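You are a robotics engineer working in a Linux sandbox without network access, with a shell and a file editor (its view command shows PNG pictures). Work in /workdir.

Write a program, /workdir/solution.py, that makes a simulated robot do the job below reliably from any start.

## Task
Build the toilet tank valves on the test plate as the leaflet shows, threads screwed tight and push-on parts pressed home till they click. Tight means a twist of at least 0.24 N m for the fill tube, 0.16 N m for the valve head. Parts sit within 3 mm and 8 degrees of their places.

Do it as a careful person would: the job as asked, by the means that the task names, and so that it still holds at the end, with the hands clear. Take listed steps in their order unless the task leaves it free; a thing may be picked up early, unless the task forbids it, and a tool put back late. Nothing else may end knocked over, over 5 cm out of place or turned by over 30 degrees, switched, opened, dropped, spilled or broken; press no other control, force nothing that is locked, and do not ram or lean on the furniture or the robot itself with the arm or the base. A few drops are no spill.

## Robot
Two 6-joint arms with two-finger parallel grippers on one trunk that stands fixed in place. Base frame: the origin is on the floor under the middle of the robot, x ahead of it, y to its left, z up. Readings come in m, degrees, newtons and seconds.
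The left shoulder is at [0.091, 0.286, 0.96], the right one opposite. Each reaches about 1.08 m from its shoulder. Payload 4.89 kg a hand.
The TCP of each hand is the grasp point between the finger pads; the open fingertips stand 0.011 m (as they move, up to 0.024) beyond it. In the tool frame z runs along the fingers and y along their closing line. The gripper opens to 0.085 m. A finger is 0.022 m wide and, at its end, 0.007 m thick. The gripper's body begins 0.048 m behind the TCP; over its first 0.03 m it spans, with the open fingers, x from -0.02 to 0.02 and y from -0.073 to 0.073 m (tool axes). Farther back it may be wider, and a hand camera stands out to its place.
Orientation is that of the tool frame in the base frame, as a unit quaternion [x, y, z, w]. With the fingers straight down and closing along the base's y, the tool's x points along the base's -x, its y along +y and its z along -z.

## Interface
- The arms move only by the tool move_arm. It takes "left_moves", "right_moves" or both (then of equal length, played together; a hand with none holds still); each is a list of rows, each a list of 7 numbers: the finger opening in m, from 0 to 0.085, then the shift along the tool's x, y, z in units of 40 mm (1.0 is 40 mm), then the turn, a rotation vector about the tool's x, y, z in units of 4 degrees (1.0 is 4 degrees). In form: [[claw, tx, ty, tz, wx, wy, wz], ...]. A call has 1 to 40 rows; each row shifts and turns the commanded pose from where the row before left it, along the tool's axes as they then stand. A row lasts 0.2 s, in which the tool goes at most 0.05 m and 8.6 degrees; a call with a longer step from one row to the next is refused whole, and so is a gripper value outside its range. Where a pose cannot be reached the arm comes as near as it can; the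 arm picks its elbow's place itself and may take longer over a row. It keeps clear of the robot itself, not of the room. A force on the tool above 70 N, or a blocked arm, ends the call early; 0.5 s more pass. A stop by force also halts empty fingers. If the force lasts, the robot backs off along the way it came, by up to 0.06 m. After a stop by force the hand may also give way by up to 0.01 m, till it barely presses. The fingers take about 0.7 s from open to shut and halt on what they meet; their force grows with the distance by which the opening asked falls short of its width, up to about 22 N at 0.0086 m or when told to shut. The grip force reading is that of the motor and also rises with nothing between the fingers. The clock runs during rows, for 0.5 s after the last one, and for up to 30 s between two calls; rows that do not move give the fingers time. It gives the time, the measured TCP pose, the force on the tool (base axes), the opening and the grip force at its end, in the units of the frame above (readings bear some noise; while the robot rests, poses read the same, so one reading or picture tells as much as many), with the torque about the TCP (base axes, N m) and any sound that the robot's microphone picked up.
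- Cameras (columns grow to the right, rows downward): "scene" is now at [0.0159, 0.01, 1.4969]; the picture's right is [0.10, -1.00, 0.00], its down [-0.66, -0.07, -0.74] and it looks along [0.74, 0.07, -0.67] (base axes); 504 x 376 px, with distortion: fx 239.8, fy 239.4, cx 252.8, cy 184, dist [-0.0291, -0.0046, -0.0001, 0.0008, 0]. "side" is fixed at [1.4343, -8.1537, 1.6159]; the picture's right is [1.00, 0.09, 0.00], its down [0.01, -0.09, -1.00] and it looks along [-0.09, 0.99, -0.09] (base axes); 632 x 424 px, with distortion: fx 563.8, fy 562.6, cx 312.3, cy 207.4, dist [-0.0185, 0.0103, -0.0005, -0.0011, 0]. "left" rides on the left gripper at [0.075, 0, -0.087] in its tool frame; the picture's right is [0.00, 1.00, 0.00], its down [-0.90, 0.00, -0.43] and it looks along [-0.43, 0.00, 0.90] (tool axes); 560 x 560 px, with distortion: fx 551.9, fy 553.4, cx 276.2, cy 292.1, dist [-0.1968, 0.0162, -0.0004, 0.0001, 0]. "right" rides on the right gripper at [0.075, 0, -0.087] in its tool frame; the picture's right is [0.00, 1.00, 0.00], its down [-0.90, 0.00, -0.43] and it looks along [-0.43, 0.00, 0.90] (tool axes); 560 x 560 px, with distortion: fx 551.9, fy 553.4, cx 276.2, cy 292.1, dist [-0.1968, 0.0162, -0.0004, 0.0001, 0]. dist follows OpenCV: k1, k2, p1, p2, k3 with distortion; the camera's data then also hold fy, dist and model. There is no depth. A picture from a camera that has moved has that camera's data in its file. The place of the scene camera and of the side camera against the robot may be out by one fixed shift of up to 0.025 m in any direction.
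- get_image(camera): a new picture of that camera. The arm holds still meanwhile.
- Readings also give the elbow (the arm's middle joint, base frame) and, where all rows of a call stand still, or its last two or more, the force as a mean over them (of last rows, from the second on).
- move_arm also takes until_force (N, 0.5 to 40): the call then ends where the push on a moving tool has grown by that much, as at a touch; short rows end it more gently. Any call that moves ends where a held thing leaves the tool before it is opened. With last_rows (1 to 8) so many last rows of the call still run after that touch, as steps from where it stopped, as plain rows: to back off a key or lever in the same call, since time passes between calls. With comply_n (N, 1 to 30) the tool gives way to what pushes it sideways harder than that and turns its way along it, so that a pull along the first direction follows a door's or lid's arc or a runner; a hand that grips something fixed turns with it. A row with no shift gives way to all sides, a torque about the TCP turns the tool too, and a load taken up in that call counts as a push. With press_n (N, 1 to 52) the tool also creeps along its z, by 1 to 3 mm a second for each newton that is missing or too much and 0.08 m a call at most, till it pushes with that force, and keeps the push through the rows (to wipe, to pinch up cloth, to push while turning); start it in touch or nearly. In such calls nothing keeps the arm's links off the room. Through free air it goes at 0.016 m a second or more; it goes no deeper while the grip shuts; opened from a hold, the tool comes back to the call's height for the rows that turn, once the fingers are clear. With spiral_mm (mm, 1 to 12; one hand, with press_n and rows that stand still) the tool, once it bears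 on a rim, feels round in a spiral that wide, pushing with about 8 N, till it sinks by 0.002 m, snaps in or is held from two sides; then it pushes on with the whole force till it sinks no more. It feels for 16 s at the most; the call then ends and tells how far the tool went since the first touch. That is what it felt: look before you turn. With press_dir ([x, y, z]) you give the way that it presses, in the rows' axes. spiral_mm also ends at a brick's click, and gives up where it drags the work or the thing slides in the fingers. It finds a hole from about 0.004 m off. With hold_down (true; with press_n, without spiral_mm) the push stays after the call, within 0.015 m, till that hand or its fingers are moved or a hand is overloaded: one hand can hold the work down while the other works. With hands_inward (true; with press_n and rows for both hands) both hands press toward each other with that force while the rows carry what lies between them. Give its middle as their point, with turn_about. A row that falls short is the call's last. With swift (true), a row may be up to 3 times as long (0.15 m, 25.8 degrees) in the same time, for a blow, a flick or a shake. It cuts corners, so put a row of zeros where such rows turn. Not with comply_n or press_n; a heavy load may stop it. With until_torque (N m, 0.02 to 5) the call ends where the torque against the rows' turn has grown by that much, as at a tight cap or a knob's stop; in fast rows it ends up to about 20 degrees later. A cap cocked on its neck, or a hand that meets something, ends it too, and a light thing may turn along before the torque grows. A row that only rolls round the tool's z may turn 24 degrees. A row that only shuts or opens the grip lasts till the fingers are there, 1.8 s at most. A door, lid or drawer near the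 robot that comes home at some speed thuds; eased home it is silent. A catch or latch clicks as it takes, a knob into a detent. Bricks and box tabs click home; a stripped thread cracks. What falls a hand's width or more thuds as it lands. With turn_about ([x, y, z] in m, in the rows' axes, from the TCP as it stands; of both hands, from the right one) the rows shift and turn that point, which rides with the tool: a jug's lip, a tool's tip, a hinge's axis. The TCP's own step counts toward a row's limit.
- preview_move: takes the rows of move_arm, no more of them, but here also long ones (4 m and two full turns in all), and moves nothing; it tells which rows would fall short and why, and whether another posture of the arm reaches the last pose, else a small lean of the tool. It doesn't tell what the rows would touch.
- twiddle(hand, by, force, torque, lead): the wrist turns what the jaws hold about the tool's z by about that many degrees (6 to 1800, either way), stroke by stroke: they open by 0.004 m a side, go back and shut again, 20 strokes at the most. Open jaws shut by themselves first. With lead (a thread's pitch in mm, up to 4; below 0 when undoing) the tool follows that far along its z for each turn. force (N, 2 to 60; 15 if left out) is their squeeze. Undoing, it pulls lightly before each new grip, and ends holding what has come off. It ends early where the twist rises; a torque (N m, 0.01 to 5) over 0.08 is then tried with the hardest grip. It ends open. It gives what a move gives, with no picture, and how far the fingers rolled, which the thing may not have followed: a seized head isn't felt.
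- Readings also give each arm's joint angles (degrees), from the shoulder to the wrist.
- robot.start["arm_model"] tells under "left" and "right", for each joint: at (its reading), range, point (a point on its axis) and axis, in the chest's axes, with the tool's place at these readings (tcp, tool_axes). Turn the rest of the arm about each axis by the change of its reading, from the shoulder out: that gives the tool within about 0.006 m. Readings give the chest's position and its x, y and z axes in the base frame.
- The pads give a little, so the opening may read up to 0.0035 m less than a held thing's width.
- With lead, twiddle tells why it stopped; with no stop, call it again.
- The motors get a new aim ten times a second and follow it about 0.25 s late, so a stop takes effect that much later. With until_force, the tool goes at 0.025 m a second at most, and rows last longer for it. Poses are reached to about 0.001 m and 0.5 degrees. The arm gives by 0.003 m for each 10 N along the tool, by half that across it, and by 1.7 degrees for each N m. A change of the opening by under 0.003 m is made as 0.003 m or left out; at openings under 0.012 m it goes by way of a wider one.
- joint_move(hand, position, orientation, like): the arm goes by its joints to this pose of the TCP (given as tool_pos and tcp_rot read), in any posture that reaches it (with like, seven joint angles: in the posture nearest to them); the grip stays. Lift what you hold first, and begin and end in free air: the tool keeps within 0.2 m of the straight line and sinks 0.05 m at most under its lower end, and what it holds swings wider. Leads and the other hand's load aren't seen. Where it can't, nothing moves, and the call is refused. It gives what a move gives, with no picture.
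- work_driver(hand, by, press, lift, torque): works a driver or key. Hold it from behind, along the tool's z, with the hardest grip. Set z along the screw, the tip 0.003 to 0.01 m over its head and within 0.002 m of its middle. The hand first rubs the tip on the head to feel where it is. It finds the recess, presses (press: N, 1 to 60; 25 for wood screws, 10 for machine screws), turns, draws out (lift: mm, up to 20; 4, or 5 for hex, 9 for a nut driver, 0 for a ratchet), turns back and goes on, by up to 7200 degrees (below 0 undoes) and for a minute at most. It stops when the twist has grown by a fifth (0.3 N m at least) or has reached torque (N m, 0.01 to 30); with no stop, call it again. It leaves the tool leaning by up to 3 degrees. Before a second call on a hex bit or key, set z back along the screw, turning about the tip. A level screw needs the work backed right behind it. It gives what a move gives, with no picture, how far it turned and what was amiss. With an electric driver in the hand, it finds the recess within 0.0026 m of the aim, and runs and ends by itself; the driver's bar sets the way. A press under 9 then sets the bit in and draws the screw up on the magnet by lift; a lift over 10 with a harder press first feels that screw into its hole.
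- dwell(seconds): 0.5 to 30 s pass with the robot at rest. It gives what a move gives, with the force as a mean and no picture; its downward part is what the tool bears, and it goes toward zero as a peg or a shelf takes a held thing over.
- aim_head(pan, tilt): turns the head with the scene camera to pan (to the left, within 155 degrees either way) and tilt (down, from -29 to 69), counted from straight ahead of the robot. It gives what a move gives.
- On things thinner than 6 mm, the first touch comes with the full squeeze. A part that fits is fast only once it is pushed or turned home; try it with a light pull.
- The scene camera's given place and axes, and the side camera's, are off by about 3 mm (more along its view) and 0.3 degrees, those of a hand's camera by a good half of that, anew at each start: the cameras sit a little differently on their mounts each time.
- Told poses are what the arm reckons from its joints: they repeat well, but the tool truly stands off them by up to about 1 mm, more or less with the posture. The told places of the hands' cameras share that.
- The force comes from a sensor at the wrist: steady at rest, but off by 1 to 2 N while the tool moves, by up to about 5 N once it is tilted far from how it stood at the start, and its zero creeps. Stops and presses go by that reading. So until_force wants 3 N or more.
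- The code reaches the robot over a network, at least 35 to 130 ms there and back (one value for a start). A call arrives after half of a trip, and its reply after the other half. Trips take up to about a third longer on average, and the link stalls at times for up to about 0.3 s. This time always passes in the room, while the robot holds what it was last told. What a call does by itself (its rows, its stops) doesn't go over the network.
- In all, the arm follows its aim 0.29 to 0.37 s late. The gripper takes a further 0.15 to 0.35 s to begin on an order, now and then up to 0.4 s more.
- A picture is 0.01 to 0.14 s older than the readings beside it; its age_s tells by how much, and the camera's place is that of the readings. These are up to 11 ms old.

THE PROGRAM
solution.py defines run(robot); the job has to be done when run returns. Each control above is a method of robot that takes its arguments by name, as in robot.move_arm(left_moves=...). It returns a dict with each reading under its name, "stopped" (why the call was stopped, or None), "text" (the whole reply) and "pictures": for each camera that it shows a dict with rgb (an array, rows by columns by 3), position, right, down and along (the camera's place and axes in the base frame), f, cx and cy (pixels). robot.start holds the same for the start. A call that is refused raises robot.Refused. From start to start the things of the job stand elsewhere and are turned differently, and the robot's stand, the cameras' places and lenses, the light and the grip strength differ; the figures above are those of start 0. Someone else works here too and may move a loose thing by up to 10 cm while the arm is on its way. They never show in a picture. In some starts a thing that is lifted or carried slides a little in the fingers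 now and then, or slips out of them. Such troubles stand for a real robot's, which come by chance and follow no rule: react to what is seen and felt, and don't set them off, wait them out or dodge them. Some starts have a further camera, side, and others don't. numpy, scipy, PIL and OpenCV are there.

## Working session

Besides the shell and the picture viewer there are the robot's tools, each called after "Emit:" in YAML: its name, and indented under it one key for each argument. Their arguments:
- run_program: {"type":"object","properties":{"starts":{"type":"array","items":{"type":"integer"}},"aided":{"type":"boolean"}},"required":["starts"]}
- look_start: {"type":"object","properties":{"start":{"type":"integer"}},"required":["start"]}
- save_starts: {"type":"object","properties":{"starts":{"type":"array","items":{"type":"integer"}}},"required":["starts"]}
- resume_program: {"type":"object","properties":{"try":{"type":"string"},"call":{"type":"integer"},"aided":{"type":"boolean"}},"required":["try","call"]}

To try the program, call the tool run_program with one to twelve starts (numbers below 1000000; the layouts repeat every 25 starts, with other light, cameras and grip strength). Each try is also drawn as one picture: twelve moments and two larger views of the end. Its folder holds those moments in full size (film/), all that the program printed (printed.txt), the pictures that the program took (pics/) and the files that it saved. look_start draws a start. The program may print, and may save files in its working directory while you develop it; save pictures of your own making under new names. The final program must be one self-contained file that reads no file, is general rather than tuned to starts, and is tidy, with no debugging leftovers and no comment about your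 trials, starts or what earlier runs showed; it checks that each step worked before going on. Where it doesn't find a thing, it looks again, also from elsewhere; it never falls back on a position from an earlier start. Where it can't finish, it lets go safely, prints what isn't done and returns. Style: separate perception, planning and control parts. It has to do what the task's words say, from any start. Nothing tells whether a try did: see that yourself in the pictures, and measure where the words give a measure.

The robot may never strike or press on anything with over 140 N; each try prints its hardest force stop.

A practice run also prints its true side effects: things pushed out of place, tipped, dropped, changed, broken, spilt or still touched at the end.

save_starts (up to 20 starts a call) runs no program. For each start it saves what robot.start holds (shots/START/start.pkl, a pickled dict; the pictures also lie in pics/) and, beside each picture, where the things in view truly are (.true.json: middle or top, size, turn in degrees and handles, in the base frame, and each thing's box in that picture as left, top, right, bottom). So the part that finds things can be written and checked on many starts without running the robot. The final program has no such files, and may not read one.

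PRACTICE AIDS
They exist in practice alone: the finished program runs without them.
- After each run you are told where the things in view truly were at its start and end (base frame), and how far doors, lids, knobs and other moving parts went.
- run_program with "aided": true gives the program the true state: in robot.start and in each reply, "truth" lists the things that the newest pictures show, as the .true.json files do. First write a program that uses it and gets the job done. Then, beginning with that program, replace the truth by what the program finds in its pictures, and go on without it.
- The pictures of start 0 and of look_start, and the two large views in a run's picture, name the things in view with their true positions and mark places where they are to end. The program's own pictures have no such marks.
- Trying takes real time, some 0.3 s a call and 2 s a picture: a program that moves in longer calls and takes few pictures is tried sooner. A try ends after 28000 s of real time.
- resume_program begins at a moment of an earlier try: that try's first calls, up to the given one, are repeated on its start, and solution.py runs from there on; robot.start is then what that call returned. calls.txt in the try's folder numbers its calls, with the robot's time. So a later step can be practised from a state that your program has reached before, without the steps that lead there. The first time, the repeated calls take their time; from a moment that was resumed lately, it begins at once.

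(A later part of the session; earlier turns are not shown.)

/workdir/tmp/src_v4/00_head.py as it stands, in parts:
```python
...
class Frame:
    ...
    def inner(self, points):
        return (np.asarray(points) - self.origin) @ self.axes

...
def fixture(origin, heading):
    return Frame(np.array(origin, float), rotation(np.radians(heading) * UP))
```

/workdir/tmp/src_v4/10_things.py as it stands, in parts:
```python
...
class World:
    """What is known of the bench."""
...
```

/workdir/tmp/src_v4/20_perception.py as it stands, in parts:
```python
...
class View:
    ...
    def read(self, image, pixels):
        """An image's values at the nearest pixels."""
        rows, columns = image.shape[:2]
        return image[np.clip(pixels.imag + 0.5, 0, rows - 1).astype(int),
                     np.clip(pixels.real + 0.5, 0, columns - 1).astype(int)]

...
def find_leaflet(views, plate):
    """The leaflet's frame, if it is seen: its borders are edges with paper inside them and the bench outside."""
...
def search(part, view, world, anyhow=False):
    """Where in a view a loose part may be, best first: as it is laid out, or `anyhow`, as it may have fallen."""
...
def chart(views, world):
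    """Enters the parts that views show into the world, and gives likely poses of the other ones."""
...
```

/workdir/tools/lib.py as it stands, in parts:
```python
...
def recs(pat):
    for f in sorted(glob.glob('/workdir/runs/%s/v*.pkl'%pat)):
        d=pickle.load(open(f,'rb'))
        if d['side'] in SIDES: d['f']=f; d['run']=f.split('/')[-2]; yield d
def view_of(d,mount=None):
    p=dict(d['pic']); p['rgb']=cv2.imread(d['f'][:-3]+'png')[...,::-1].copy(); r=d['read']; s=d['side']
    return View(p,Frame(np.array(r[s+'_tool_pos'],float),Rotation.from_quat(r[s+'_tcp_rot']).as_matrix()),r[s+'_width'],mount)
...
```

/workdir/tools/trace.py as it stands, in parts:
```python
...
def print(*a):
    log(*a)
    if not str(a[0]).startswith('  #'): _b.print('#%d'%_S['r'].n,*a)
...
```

Emit:
run_program:
  starts: [34,37,38,39,40,41,42,43,44,45,46,47]

```text
start 34: the program ran to its end; ended at 848 s after 274 calls; force stops 0; side effects: none; picture: runs/028_start34/film.png
truly, at the start (base frame, m): shank gasket middle [0.69, -0.221, 0.745], turned -127.0 degrees; float cup middle [0.699, 0.352, 0.764], turned -94.0 degrees; valve seal middle [0.689, -0.161, 0.746], turned -105.0 degrees; flush seal middle [0.692, -0.318, 0.745], turned -153.0 degrees; flush canister middle [0.932, -0.358, 0.782], turned 169.0 degrees; fill tube middle [0.688, -0.054, 0.756], turned -70.0 degrees; valve head middle [0.672, 0.068, 0.753], turned 14.0 degrees; valve cap middle [0.744, 0.271, 0.751], turned 78.0 degrees; guide post middle [0.87, 0.15, 0.81], turned -90.0 degrees; stop knob middle [0.773, -0.434, 0.749], turned 168.0 degrees; overflow tube middle [0.87, 0.08, 0.808], turned -90.0 degrees
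truly, at the end (base frame, m): shank gasket middle [0.82, -0.075, 0.771], turned -151.0 degrees; float cup middle [0.821, -0.075, 0.812], turned -124.0 degrees; flush seal middle [0.819, -0.185, 0.777], turned -128.0 degrees; flush canister middle [0.821, -0.185, 0.825], turned -179.0 degrees; fill tube middle [0.82, -0.075, 0.843], turned -174.0 degrees; valve head middle [0.82, -0.075, 0.912], turned 7.0 degrees; valve cap middle [0.82, -0.075, 0.928], turned 54.0 degrees; guide post middle [0.82, -0.185, 0.835], turned -120.0 degrees; stop knob middle [0.82, -0.185, 0.895], turned -174.0 degrees; overflow tube middle [0.82, -0.27, 0.832], turned -114.0 degrees
#274 END 848s

start 37: the program ran to its end; ended at 947 s after 287 calls; force stops 0; side effects: none; picture: runs/028_start37/film.png
truly, at the start (base frame, m): shank gasket middle [0.949, 0.099, 0.745], turned 80.0 degrees; float cup middle [0.792, 0.276, 0.764], turned 150.0 degrees; valve seal middle [0.964, 0.434, 0.746], turned 114.0 degrees; flush seal middle [0.677, -0.144, 0.745], turned 175.0 degrees; flush canister middle [0.865, -0.326, 0.782], turned -176.0 degrees; fill tube middle [0.67, 0.277, 0.756], turned -137.0 degrees; valve head middle [0.728, 0.167, 0.753], turned 86.0 degrees; valve cap middle [0.725, 0.402, 0.751], turned -124.0 degrees; guide post middle [0.87, 0.3, 0.81], turned -90.0 degrees; stop knob middle [0.759, -0.335, 0.749], turned 67.0 degrees; overflow tube middle [0.87, 0.23, 0.808], turned -90.0 degrees
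truly, at the end (base frame, m): float cup middle [0.821, 0.075, 0.812], turned 135.0 degrees; flush seal middle [0.819, -0.036, 0.777], turned -173.0 degrees; flush canister middle [0.821, -0.035, 0.825], turned -158.0 degrees; fill tube middle [0.82, 0.075, 0.843], turned 153.0 degrees; valve head middle [0.82, 0.075, 0.912], turned 43.0 degrees; valve cap middle [0.82, 0.075, 0.928], turned -155.0 degrees; guide post middle [0.82, -0.035, 0.835], turned -107.0 degrees; stop knob middle [0.82, -0.035, 0.895], turned 91.0 degrees; overflow tube middle [0.82, -0.12, 0.832], turned -115.0 degrees
#221 flush canister: it is no longer where it was
#287 END 947s

start 38: the program ran to its end; ended at 864 s after 280 calls; force stops 0; side effects: none; picture: runs/028_start38/film.png
truly, at the start (base frame, m): shank gasket middle [0.724, 0.044, 0.745], turned 51.0 degrees; float cup middle [0.647, -0.174, 0.764], turned -61.0 degrees; valve seal middle [0.992, -0.154, 0.746], turned 156.0 degrees; flush seal middle [0.668, -0.38, 0.745], turned -48.0 degrees; flush canister middle [0.856, -0.569, 0.782], turned -105.0 degrees; fill tube middle [0.658, -0.063, 0.756], turned 0.0 degrees; valve head middle [0.726, 0.287, 0.753], turned 70.0 degrees; valve cap middle [0.733, 0.143, 0.751], turned -128.0 degrees; guide post middle [0.87, 0.15, 0.81], turned -90.0 degrees; stop knob middle [0.721, -0.272, 0.749], turned -36.0 degrees; overflow tube middle [0.87, 0.08, 0.808], turned -90.0 degrees
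truly, at the end (base frame, m): shank gasket middle [0.819, -0.075, 0.771], turned 91.0 degrees; float cup middle [0.82, -0.074, 0.812], turned -53.0 degrees; valve seal middle [0.819, -0.075, 0.927], turned 167.0 degrees; flush seal middle [0.82, -0.185, 0.777], turned -18.0 degrees; flush canister middle [0.821, -0.185, 0.825], turned -81.0 degrees; fill tube middle [0.82, -0.075, 0.843], turned -175.0 degrees; valve head middle [0.82, -0.075, 0.912], turned 51.0 degrees; valve cap middle [0.82, -0.075, 0.928], turned -127.0 degrees; guide post middle [0.82, -0.185, 0.835], turned -120.0 degrees; stop knob middle [0.82, -0.185, 0.895], turned -31.0 degrees; overflow tube middle [0.82, -0.27, 0.832], turned -114.0 degrees
#40 shank gasket: it is no longer where it was
#280 END 864s

start 39: the program ran to its end; ended at 904 s after 285 calls; force stops 0; side effects: none; picture: runs/028_start39/film.png
truly, at the start (base frame, m): shank gasket middle [0.664, -0.024, 0.745], turned 120.0 degrees; float cup middle [0.941, 0.086, 0.764], turned 157.0 degrees; valve seal middle [0.717, -0.123, 0.746], turned -124.0 degrees; flush seal middle [0.672, -0.336, 0.745], turned 130.0 degrees; flush canister middle [0.935, -0.412, 0.782], turned 81.0 degrees; fill tube middle [0.654, 0.179, 0.756], turned 101.0 degrees; valve head middle [0.776, 0.17, 0.753], turned 131.0 degrees; valve cap middle [0.781, 0.3, 0.751], turned 48.0 degrees; guide post middle [0.87, 0.25, 0.81], turned -90.0 degrees; stop knob middle [0.844, -0.302, 0.749], turned -31.0 degrees; overflow tube middle [0.87, 0.18, 0.808], turned -90.0 degrees
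truly, at the end (base frame, m): shank gasket middle [0.82, 0.025, 0.771], turned 129.0 degrees; float cup middle [0.82, 0.026, 0.812], turned 105.0 degrees; valve seal middle [0.82, 0.026, 0.927], turned -113.0 degrees; flush seal middle [0.819, -0.084, 0.777], turned 154.0 degrees; flush canister middle [0.82, -0.084, 0.825], turned 99.0 degrees; fill tube middle [0.82, 0.025, 0.843], turned 147.0 degrees; valve head middle [0.82, 0.025, 0.912], turned 80.0 degrees; valve cap middle [0.82, 0.025, 0.928], turned 30.0 degrees; guide post middle [0.82, -0.085, 0.835], turned -108.0 degrees; stop knob middle [0.82, -0.085, 0.895], turned -19.0 degrees; overflow tube middle [0.82, -0.17, 0.832], turned -114.0 degrees
#112 valve head: it is no longer where it was
#285 END 904s

start 40: the program ran to its end; ended at 914 s after 279 calls; force stops 0; side effects: none; picture: runs/028_start40/film.png
truly, at the start (base frame, m): shank gasket middle [0.952, -0.063, 0.745], turned 63.0 degrees; float cup middle [0.678, 0.178, 0.764], turned -166.0 degrees; valve seal middle [0.933, 0.065, 0.746], turned -60.0 degrees; flush seal middle [0.706, -0.25, 0.745], turned -139.0 degrees; flush canister middle [0.915, -0.307, 0.782], turned -1.0 degrees; fill tube middle [0.716, 0.393, 0.756], turned -149.0 degrees; valve head middle [0.816, 0.41, 0.753], turned 4.0 degrees; valve cap middle [0.761, 0.262, 0.751], turned -6.0 degrees; guide post middle [0.87, 0.25, 0.81], turned -90.0 degrees; stop knob middle [0.781, -0.332, 0.749], turned 110.0 degrees; overflow tube middle [0.87, 0.18, 0.808], turned -90.0 degrees
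truly, at the end (base frame, m): shank gasket middle [0.82, 0.025, 0.771], turned 69.0 degrees; float cup middle [0.819, 0.025, 0.812], turned -177.0 degrees; flush seal middle [0.819, -0.085, 0.777], turned -122.0 degrees; flush canister middle [0.821, -0.085, 0.825], turned 11.0 degrees; fill tube middle [0.82, 0.025, 0.843], turned 54.0 degrees; valve head middle [0.82, 0.025, 0.912], turned -23.0 degrees; valve cap middle [0.82, 0.025, 0.928], turned -23.0 degrees; guide post middle [0.82, -0.085, 0.835], turned -90.0 degrees; stop knob middle [0.82, -0.085, 0.895], turned 132.0 degrees; overflow tube middle [0.82, -0.17, 0.832], turned -121.0 degrees
#251 PUSH from top stop knob
#279 END 914s

start 41: the program ran to its end; ended at 859 s after 274 calls; force stops 0; side effects: none; picture: runs/028_start41/film.png
truly, at the start (base frame, m): shank gasket middle [0.783, 0.386, 0.745], turned 32.0 degrees; float cup middle [0.646, -0.06, 0.764], turned -164.0 degrees; valve seal middle [0.614, 0.007, 0.746], turned 45.0 degrees; flush seal middle [0.95, -0.367, 0.745], turned 88.0 degrees; flush canister middle [0.696, -0.203, 0.782], turned 66.0 degrees; fill tube middle [0.749, 0.136, 0.756], turned -169.0 degrees; valve head middle [0.769, 0.238, 0.753], turned -159.0 degrees; valve cap middle [0.677, 0.405, 0.751], turned -53.0 degrees; guide post middle [0.87, 0.2, 0.81], turned -90.0 degrees; stop knob middle [0.658, -0.305, 0.749], turned -108.0 degrees; overflow tube middle [0.87, 0.13, 0.808], turned -90.0 degrees
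truly, at the end (base frame, m): shank gasket middle [0.82, -0.025, 0.771], turned 4.0 degrees; float cup middle [0.82, -0.025, 0.812], turned -171.0 degrees; valve seal middle [0.819, -0.025, 0.927], turned 39.0 degrees; flush seal middle [0.819, -0.135, 0.777], turned 117.0 degrees; flush canister middle [0.82, -0.135, 0.825], turned 72.0 degrees; fill tube middle [0.82, -0.025, 0.843], turned -80.0 degrees; valve head middle [0.82, -0.025, 0.912], turned -178.0 degrees; valve cap middle [0.82, -0.025, 0.928], turned -89.0 degrees; guide post middle [0.82, -0.135, 0.835], turned -117.0 degrees; stop knob middle [0.82, -0.135, 0.895], turned -96.0 degrees; overflow tube middle [0.82, -0.22, 0.832], turned -120.0 degrees
#274 END 859s

start 42: the program ran to its end; ended at 839 s after 269 calls; force stops 0; side effects: none; picture: runs/028_start42/film.png
truly, at the start (base frame, m): shank gasket middle [0.736, -0.159, 0.745], turned -157.0 degrees; float cup middle [0.674, 0.042, 0.764], turned -144.0 degrees; valve seal middle [0.683, 0.233, 0.746], turned 69.0 degrees; flush seal middle [0.831, -0.345, 0.745], turned 18.0 degrees; flush canister middle [0.93, -0.251, 0.782], turned 34.0 degrees; fill tube middle [0.861, 0.389, 0.756], turned 82.0 degrees; valve head middle [0.64, 0.375, 0.753], turned -95.0 degrees; valve cap middle [0.661, 0.132, 0.751], turned 33.0 degrees; guide post middle [0.87, 0.25, 0.81], turned -90.0 degrees; stop knob middle [0.635, -0.359, 0.749], turned 47.0 degrees; overflow tube middle [0.87, 0.18, 0.808], turned -90.0 degrees
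truly, at the end (base frame, m): float cup middle [0.821, 0.024, 0.812], turned -149.0 degrees; flush seal middle [0.82, -0.084, 0.777], turned 48.0 degrees; flush canister middle [0.82, -0.086, 0.825], turned 45.0 degrees; fill tube middle [0.82, 0.025, 0.843], turned 125.0 degrees; valve head middle [0.82, 0.025, 0.912], turned -117.0 degrees; valve cap middle [0.82, 0.025, 0.928], turned 27.0 degrees; guide post middle [0.82, -0.085, 0.835], turned -108.0 degrees; stop knob middle [0.82, -0.085, 0.895], turned 65.0 degrees; overflow tube middle [0.82, -0.17, 0.832], turned -114.0 degrees
#269 END 839s

start 43: the program ran to its end; ended at 1061 s after 318 calls; force stops 0; side effects: none; picture: runs/028_start43/film.png
truly, at the start (base frame, m): shank gasket middle [0.759, 0.123, 0.745], turned -111.0 degrees; float cup middle [0.93, -0.089, 0.764], turned -18.0 degrees; valve seal middle [0.686, 0.117, 0.746], turned 145.0 degrees; flush seal middle [0.729, -0.454, 0.745], turned -4.0 degrees; flush canister middle [0.934, -0.204, 0.782], turned -27.0 degrees; fill tube middle [0.898, 0.006, 0.756], turned -97.0 degrees; valve head middle [0.761, 0.327, 0.753], turned 17.0 degrees; valve cap middle [0.688, -0.12, 0.751], turned 87.0 degrees; guide post middle [0.87, 0.15, 0.81], turned -90.0 degrees; stop knob middle [0.646, -0.255, 0.749], turned 159.0 degrees; overflow tube middle [0.87, 0.08, 0.808], turned -90.0 degrees
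truly, at the end (base frame, m): shank gasket middle [0.819, -0.075, 0.771], turned -125.0 degrees; float cup middle [0.821, -0.074, 0.812], turned 27.0 degrees; flush seal middle [0.819, -0.184, 0.777], turned 26.0 degrees; flush canister middle [0.82, -0.184, 0.825], turned -27.0 degrees; fill tube middle [0.82, -0.075, 0.843], turned -44.0 degrees; valve head middle [0.82, -0.075, 0.912], turned -10.0 degrees; valve cap middle [0.82, -0.075, 0.928], turned 93.0 degrees; guide post middle [0.82, -0.185, 0.835], turned -120.0 degrees; stop knob middle [0.82, -0.185, 0.895], turned 164.0 degrees; overflow tube middle [0.82, -0.27, 0.832], turned -114.0 degrees
#84 fill tube: it is no longer where it was
#210 flush seal: it is no longer where it was
#318 END 1061s

start 44: the program ran to its end; ended at 990 s after 316 calls; force stops 0; side effects: tank stop knob is still touched; picture: runs/028_start44/film.png
truly, at the start (base frame, m): shank gasket middle [0.655, -0.097, 0.745], turned 4.0 degrees; float cup middle [0.655, 0.055, 0.764], turned -75.0 degrees; valve seal middle [0.926, -0.054, 0.746], turned 93.0 degrees; flush seal middle [0.662, -0.271, 0.745], turned -17.0 degrees; flush canister middle [0.994, -0.19, 0.782], turned -140.0 degrees; fill tube middle [0.915, 0.255, 0.76], turned -44.0 degrees; valve head middle [0.711, 0.292, 0.753], turned 165.0 degrees; valve cap middle [0.765, 0.137, 0.751], turned -107.0 degrees; guide post middle [0.87, 0.2, 0.81], turned -90.0 degrees; stop knob middle [0.8, -0.338, 0.749], turned -112.0 degrees; overflow tube middle [0.87, 0.13, 0.808], turned -90.0 degrees
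truly, at the end (base frame, m): float cup middle [0.82, -0.024, 0.812], turned -92.0 degrees; flush seal middle [0.82, -0.135, 0.777], turned 6.0 degrees; flush canister middle [0.82, -0.135, 0.825], turned -135.0 degrees; fill tube middle [0.82, -0.025, 0.843], turned 64.0 degrees; valve head middle [0.82, -0.025, 0.912], turned 143.0 degrees; valve cap middle [0.82, -0.025, 0.928], turned -119.0 degrees; overflow tube middle [0.87, 0.13, 0.808], turned -90.0 degrees
#260 stop knob: it left the fingers
#279 stop knob: it left the fingers
#315 Stopped: the stop knob was not found.
#315 Not fitted: stop knob, overflow tube.
#316 END 990s

start 45: the program did not end by itself; ended at 91 s after 35 calls; force stops 0; side effects: none; picture: runs/028_start45/film.png
truly, at the start (base frame, m): shank gasket middle [0.692, -0.184, 0.745], turned 121.0 degrees; float cup middle [0.775, 0.25, 0.764], turned -41.0 degrees; valve seal middle [0.646, 0.103, 0.746], turned 11.0 degrees; flush seal middle [0.71, -0.012, 0.745], turned -52.0 degrees; flush canister middle [0.641, -0.53, 0.782], turned 74.0 degrees; fill tube middle [0.959, 0.069, 0.756], turned -57.0 degrees; valve head middle [0.74, 0.139, 0.753], turned 153.0 degrees; valve cap middle [0.806, 0.345, 0.751], turned 83.0 degrees; guide post middle [0.87, 0.2, 0.81], turned -90.0 degrees; stop knob middle [0.822, -0.485, 0.749], turned 150.0 degrees; overflow tube middle [0.87, 0.13, 0.808], turned -90.0 degrees
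truly, at the end (base frame, m): shank gasket middle [0.692, -0.184, 0.745], turned 121.0 degrees; float cup middle [0.775, 0.25, 0.764], turned -41.0 degrees; valve seal middle [0.646, 0.103, 0.746], turned 11.0 degrees; flush seal middle [0.71, -0.012, 0.745], turned -52.0 degrees; flush canister middle [0.641, -0.53, 0.782], turned 74.0 degrees; fill tube middle [0.959, 0.069, 0.756], turned -57.0 degrees; valve head middle [0.74, 0.139, 0.753], turned 153.0 degrees; valve cap middle [0.806, 0.345, 0.751], turned 83.0 degrees; guide post middle [0.87, 0.2, 0.81], turned -90.0 degrees; stop knob middle [0.822, -0.485, 0.749], turned 150.0 degrees; overflow tube middle [0.87, 0.13, 0.808], turned -90.0 degrees; leaflet middle [1.099, -0.237, 0.873], turned -83.0 degrees

start 46: the program ran to its end; ended at 940 s after 296 calls; force stops 0; side effects: none; picture: runs/028_start46/film.png
truly, at the start (base frame, m): shank gasket middle [0.765, 0.043, 0.745], turned -76.0 degrees; float cup middle [0.673, 0.25, 0.764], turned 10.0 degrees; valve seal middle [0.869, 0.39, 0.746], turned 42.0 degrees; flush seal middle [0.772, -0.327, 0.745], turned 135.0 degrees; flush canister middle [1.018, -0.361, 0.782], turned 112.0 degrees; fill tube middle [0.865, 0.113, 0.756], turned -7.0 degrees; valve head middle [0.804, 0.29, 0.753], turned -29.0 degrees; valve cap middle [0.639, -0.076, 0.751], turned -57.0 degrees; guide post middle [0.92, 0.25, 0.81], turned -90.0 degrees; stop knob middle [0.711, -0.086, 0.749], turned -130.0 degrees; overflow tube middle [0.92, 0.18, 0.808], turned -90.0 degrees
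truly, at the end (base frame, m): shank gasket middle [0.869, 0.026, 0.771], turned -86.0 degrees; float cup middle [0.871, 0.025, 0.812], turned -5.0 degrees; valve seal middle [0.87, 0.026, 0.927], turned 41.0 degrees; flush seal middle [0.87, -0.085, 0.777], turned 166.0 degrees; flush canister middle [0.87, -0.085, 0.825], turned 131.0 degrees; fill tube middle [0.87, 0.025, 0.843], turned -125.0 degrees; valve head middle [0.87, 0.025, 0.912], turned -44.0 degrees; valve cap middle [0.87, 0.025, 0.928], turned -53.0 degrees; guide post middle [0.87, -0.085, 0.835], turned -90.0 degrees; stop knob middle [0.87, -0.085, 0.895], turned -130.0 degrees; overflow tube middle [0.87, -0.17, 0.832], turned -126.0 degrees
#296 END 940s

start 47: the program ran to its end; ended at 839 s after 274 calls; force stops 0; side effects: none; picture: runs/028_start47/film.png
truly, at the start (base frame, m): shank gasket middle [0.638, -0.057, 0.745], turned -84.0 degrees; float cup middle [1.036, 0.176, 0.764], turned -174.0 degrees; valve seal middle [0.633, 0.006, 0.746], turned -34.0 degrees; flush seal middle [0.727, -0.072, 0.745], turned 100.0 degrees; flush canister middle [0.84, -0.308, 0.782], turned 34.0 degrees; fill tube middle [0.73, 0.337, 0.756], turned -148.0 degrees; valve head middle [0.716, 0.111, 0.753], turned 148.0 degrees; valve cap middle [0.716, 0.211, 0.751], turned 15.0 degrees; guide post middle [0.87, 0.25, 0.81], turned -90.0 degrees; stop knob middle [0.918, -0.138, 0.749], turned 144.0 degrees; overflow tube middle [0.87, 0.18, 0.808], turned -90.0 degrees
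truly, at the end (base frame, m): shank gasket middle [0.819, 0.025, 0.771], turned -73.0 degrees; float cup middle [0.819, 0.025, 0.812], turned -147.0 degrees; valve seal middle [0.82, 0.024, 0.927], turned -29.0 degrees; flush seal middle [0.82, -0.085, 0.777], turned 112.0 degrees; flush canister middle [0.82, -0.085, 0.825], turned 46.0 degrees; fill tube middle [0.82, 0.025, 0.843], turned 153.0 degrees; valve head middle [0.82, 0.025, 0.912], turned 145.0 degrees; valve cap middle [0.82, 0.025, 0.928], turned 2.0 degrees; guide post middle [0.82, -0.085, 0.835], turned -102.0 degrees; stop knob middle [0.82, -0.085, 0.895], turned 140.0 degrees; overflow tube middle [0.82, -0.17, 0.832], turned -115.0 degrees
#274 END 839s
```

```bash
cd /workdir; ls runs/028_start45 | grep -v "^v0"; cat runs/028_start45/printed.txt; cat runs/028_start45/log.txt; tail -5 runs/028_start45/calls.txt | cut -c1-200; echo ------; awk '/== find stop knob/{f=1} f' runs/028_start44/log.txt | cut -c1-260
```

```text
calls.txt
film
film.png
log.txt
pics
printed.txt
solution.py
find_plate 0.10 [925.3 399.1 564.1]
find_plate 0.22 [ 975.9 -193.2  519. ]
find_plate 0.46 [ 808.3 -119.4  787.4]
find_plate 0.71 [ 823.8 -122.1  758. ]
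find_plate 0.91 [ 820.8 -122.7  765.8]
calibrate 0.87 [ 820.6 -120.3  766.3] -0.13 [ 1.7  0.3 -0.6]
calibrate 0.85 [ 821.1 -120.7  766.5] 0.01 [-0.5  1.2  1.2]
31 85.7 s move_arm
32 87.8 s move_arm
33 87.9 s get_image
34 90.7 s move_arm
35 90.7 s get_image
------
== find stop knob #249
 locate 1.00 1 (array([ -20.5, -217.5,  -26. ]), array([ -0.,  -0., 100.])) 
 found 1 views score 1.00 [ -20.5 -217.5  -26. ] [ -0.  -0. 100.] 
 take right tilt 0 h 2 x 0 d 0 open 44 spot None cost 0.0
  #253 823s r 4 {'until_force': 8} [0.7994, -0.3369, 0.7975] F [-0.4, 0.6, -0.2] Tz 0.0 w 0.0445 0.1  
  #256 827s r 7 {'until_force': 6} [0.7992, -0.3379, 0.7645] F [-0.4, 0.2, -0.8] Tz 0.0 w 0.0445 0.1  
  #258 831s r 7 {'until_force': 12} [0.7992, -0.3376, 0.7954] F [-0.1, 0.6, -1.0] Tz -0.02 w 0.0281 24.5  
 held 0.96 moved [0.2 0.  0.2] 0.0 
  #260 834s r 18  [0.8125, -0.2826, 0.9558] F [-0.4, 0.4, -0.7] Tz 0.0 w 0.0 19.1 row 12 (right hand): the held thing left the tool ['heard: thud']
stop knob: it left the fingers
== find stop knob #262
 seated 0.00 [0. 0. 0.] 
 locate 0.98 1 (array([ -62.2, -381.2,  -26. ]), array([  0.,   0., 100.])) 
 locate 0.96 2 (array([ -64.3, -380.9,   -8. ]), array([   0.,    0., -100.])) 
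 found 2 views score 0.95 [ -64.3 -380.9   -8. ] [   0.    0. -100.] 
 take right tilt 122 h 12 x -6 d 0 open 44 spot (array([-180. ,  129. ,  -11.8]), array([  -0., -100.,    0.])) cost 3.3
  #272 867s r 4 {'until_force': 8} [0.7641, -0.5152, 0.7976] F [0.3, 1.2, 2.3] Tz 0.11 w 0.0439 0.0  
  #275 872s r 8 {'until_force': 6} [0.7643, -0.5153, 0.7636] F [0.2, 0.8, 1.8] Tz 0.09 w 0.0439 0.1  
  #277 876s r 7 {'until_force': 12} [0.7645, -0.5155, 0.7937] F [0.1, 0.7, 1.3] Tz 0.07 w 0.0273 23.8  
 held 0.96 moved [-0.2 -0.  -0.1] 0.0 
  #279 883s r 37  [0.6918, -0.0897, 0.9342] F [1.3, 0.4, -1.3] Tz -0.02 w 0.0 15.5 row 28 (right hand): the held thing left the tool ['heard: thud, thud']
stop knob: it left the fingers
== find stop knob #281
 seated 0.00 [0. 0. 0.] 
 seated 0.00 [0. 0. 0.] 
 seated 0.00 [0. 0. 0.] 
 seated 0.00 [0. 0. 0.] 
  #304 948s l 3 {'until_force': 8} [0.8931, 0.0518, 0.9457] F [1.0, 1.5, 1.7] Tz -0.06 w 0.0848 0.1  
  #307 957s l 2 {'until_force': 8} [0.6538, -0.3078, 0.9463] F [1.1, 1.3, 1.1] Tz -0.05 w 0.0848 0.0  
Stopped: the stop knob was not found.
Not fitted: stop knob, overflow tube.
END 990s
```

View /workdir/runs/028_start44/film.png

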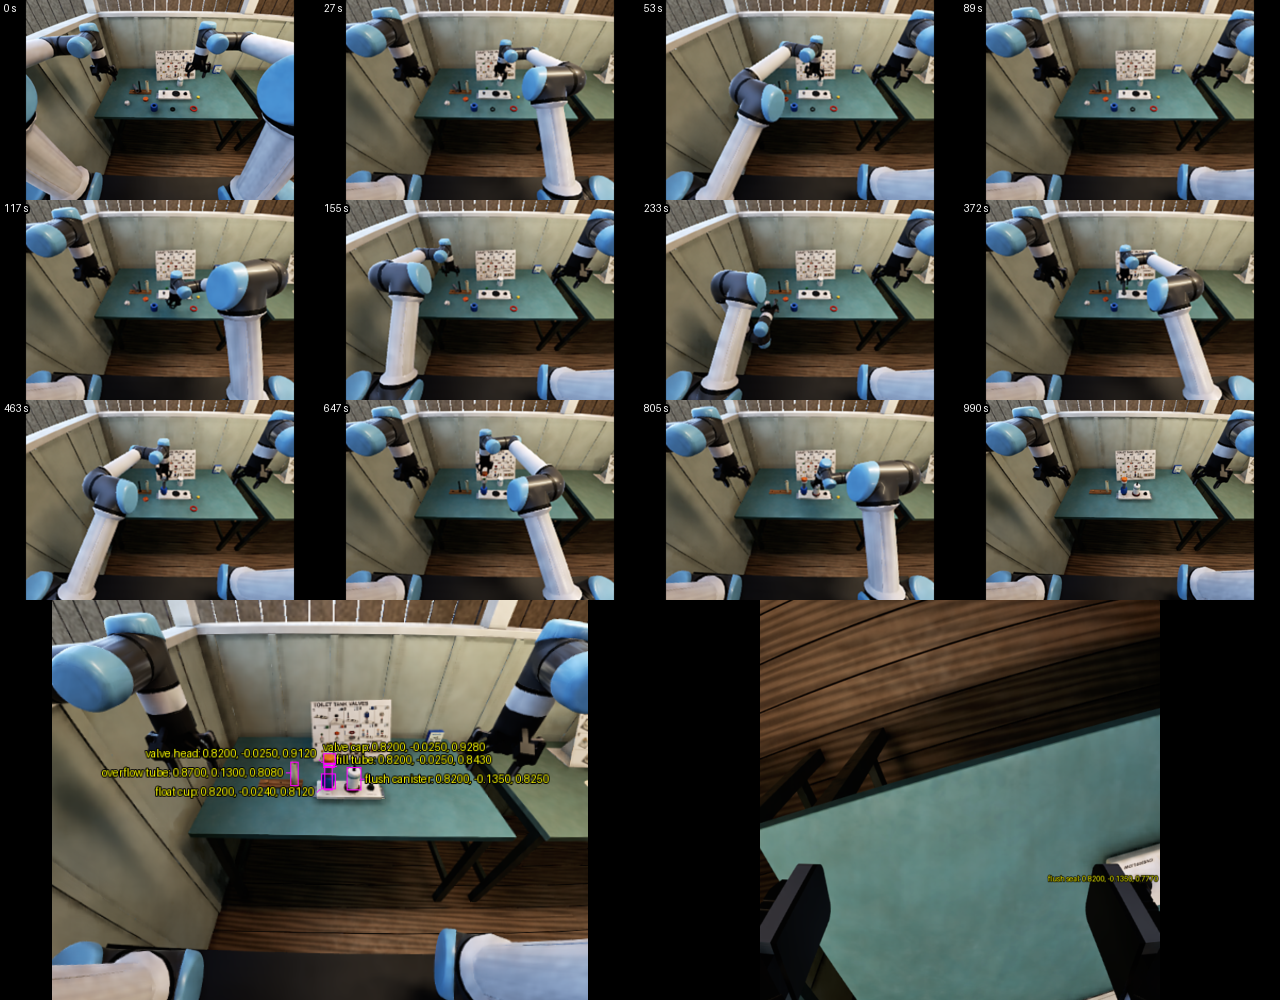

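```bash
cd /workdir && cat > tools/t34.py <<'EOF'
from lib import *
import resource, tracemalloc
run=sys.argv[1]
ds=[d for d in recs(run) if d['tag']=='survey']
import re
log=open('/workdir/runs/%s/log.txt'%run).read()
m=re.search(r'calibrate \S+ \[(.*?)\] (\S+)',log)
plate=fixture(np.array(m.group(1).split(),float)/1e3,float(m.group(2)))
def rss(): return resource.getrusage(resource.RUSAGE_SELF).ru_maxrss//1024
print('views',len(ds),'rss',rss())
vs=[view_of(d) for d in ds]; w=World(plate)
t=time.time(); w.leaflet=find_leaflet(vs,plate); print('leaflet %.1fs'%(time.time()-t),rss(),w.leaflet and plate.inner(w.leaflet.origin))
t=time.time(); h=chart(vs,w); print('chart %.1fs'%(time.time()-t),rss(),len(w.poses),[p.name for p in h])
EOF
python tools/t34.py 028_start45; python tools/t34.py 028_start46; free -m; cat /sys/fs/cgroup/memory.events /sys/fs/cgroup/memory.max /sys/fs/cgroup/memory.peak 2>/dev/null; df -h /workdir /tmp | cat; du -sh runs; ls -la --time-style=full-iso runs/028_start45/v035.* runs/028_start45/log.txt runs/028_start44/v035.pkl runs/028_start46/v035.pkl runs/028_start34/v035.pkl
```

```text
views 6 rss 83
leaflet 1.9s 236 [ 0.19 -0.13 -0.03]
chart 12.1s 342 11 []
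views 6 rss 83
leaflet 1.9s 236 [ 0.2   0.04 -0.03]
chart 13.2s 340 11 []
               total        used        free      shared  buff/cache   available
Mem:            3984         413        3370          13         443        3571
Swap:              0           0           0
Filesystem      Size  Used Avail Use% Mounted on
/dev/vda        252G  7.3G   74G   9% /
/dev/vda        252G  7.3G   74G   9% /
5.4G	runs
-rw-r--r-- 1 agent agent   1657 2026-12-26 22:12:18.929911540 +0000 runs/028_start34/v035.pkl
-rw-r--r-- 1 agent agent   1657 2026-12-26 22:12:23.570292179 +0000 runs/028_start44/v035.pkl
-rw-r--r-- 1 agent agent    313 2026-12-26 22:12:17.058340652 +0000 runs/028_start45/log.txt
-rw-r--r-- 1 agent agent   1657 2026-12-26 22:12:26.798128278 +0000 runs/028_start45/v035.pkl
-rw-r--r-- 1 agent agent 365377 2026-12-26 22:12:26.794340215 +0000 runs/028_start45/v035.png
-rw-r--r-- 1 agent agent   1657 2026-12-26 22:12:19.824213876 +0000 runs/028_start46/v035.pkl
```

```bash
cd /workdir && cat > tools/slips.py <<'EOF'
import glob,re,numpy as np
from scipy.spatial.transform import Rotation
np.set_printoptions(precision=0,suppress=True)
for f in sorted(glob.glob('/workdir/runs/0*_start*/log.txt')):
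    L=open(f).read().split('\n'); m=re.search(r'calibrate \S+ \[(.*?)\] (\S+)','\n'.join(L))
    if not m or 'DROP' in '\n'.join(L): continue
    o=np.array(m.group(1).split(),float); R=Rotation.from_euler('z',float(m.group(2)),degrees=True).as_matrix()
    for i,l in enumerate(L):
        if 'left the tool' in l and 'w 0.0 ' in l+' ' or 'left the tool' in l and 'left the fingers' in ' '.join(L[i+1:i+3]):
            nxt=[k for k in L[i+1:i+4] if 'left the fingers' in k]
            if not nxt: continue
            p=(np.array(eval(re.search(r'(\[[-0-9., ]+\]) F',l).group(1)))*1e3-o)@R
            fo=next((k for k in L[i:] if k.startswith((' found','Stopped'))),'')
            g=re.findall(r'\[(.*?)\]',fo)
            if g:
                q=np.array(g[0].split(),float); ax=np.array(g[1].split(),float)
                print(f.split('/')[-2],nxt[0].split(':')[0],'at',p[:2],'h %.0f'%(p[2]+26-24),'went %.0f'%np.linalg.norm((q-p)[:2]),'to',q,'az %.0f'%ax[2])
            else: print(f.split('/')[-2],nxt[0].split(':')[0],'at',p[:2],'h %.0f'%(p[2]+2),fo)
EOF
python tools/slips.py
```

```text
015_start11 valve cap at [-23. 397.] h 34 went 2 to [-22. 395. -26.] az 100
016_start7 flush seal at [ -41. -236.] h -1 went 1 to [ -41. -237.  -26.] az 100
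016_start7 flush seal at [ -41. -236.] h 24 went 1 to [ -41. -237.  -26.] az 100
019_start18 fill tube at [-142. -400.] h 143 went 123 to [ -20. -410.   -6.] az -5
019_start23 float cup at [-125.  -69.] h 234 went 41 to [-92. -94. -26.] az 100
019_start23 stop knob at [ -94. -170.] h 196 went 143 to [-111. -312.  -26.] az 100
022_start25 valve seal at [-102.  328.] h 35 went 1 to [-102.  328.  -26.] az 100
022_start32 valve cap at [-136.  106.] h 194 went 12 to [-144.   98.  -26.] az 100
022_start36 guide post at [ 50. 243.] h 325 went 41 to [ 91. 244. -14.] az -5
028_start44 stop knob at [  -7. -163.] h 192 went 225 to [ -64. -381.   -8.] az -100
028_start44 stop knob at [-128.   30.] h 171 Stopped: the stop knob was not found.
```

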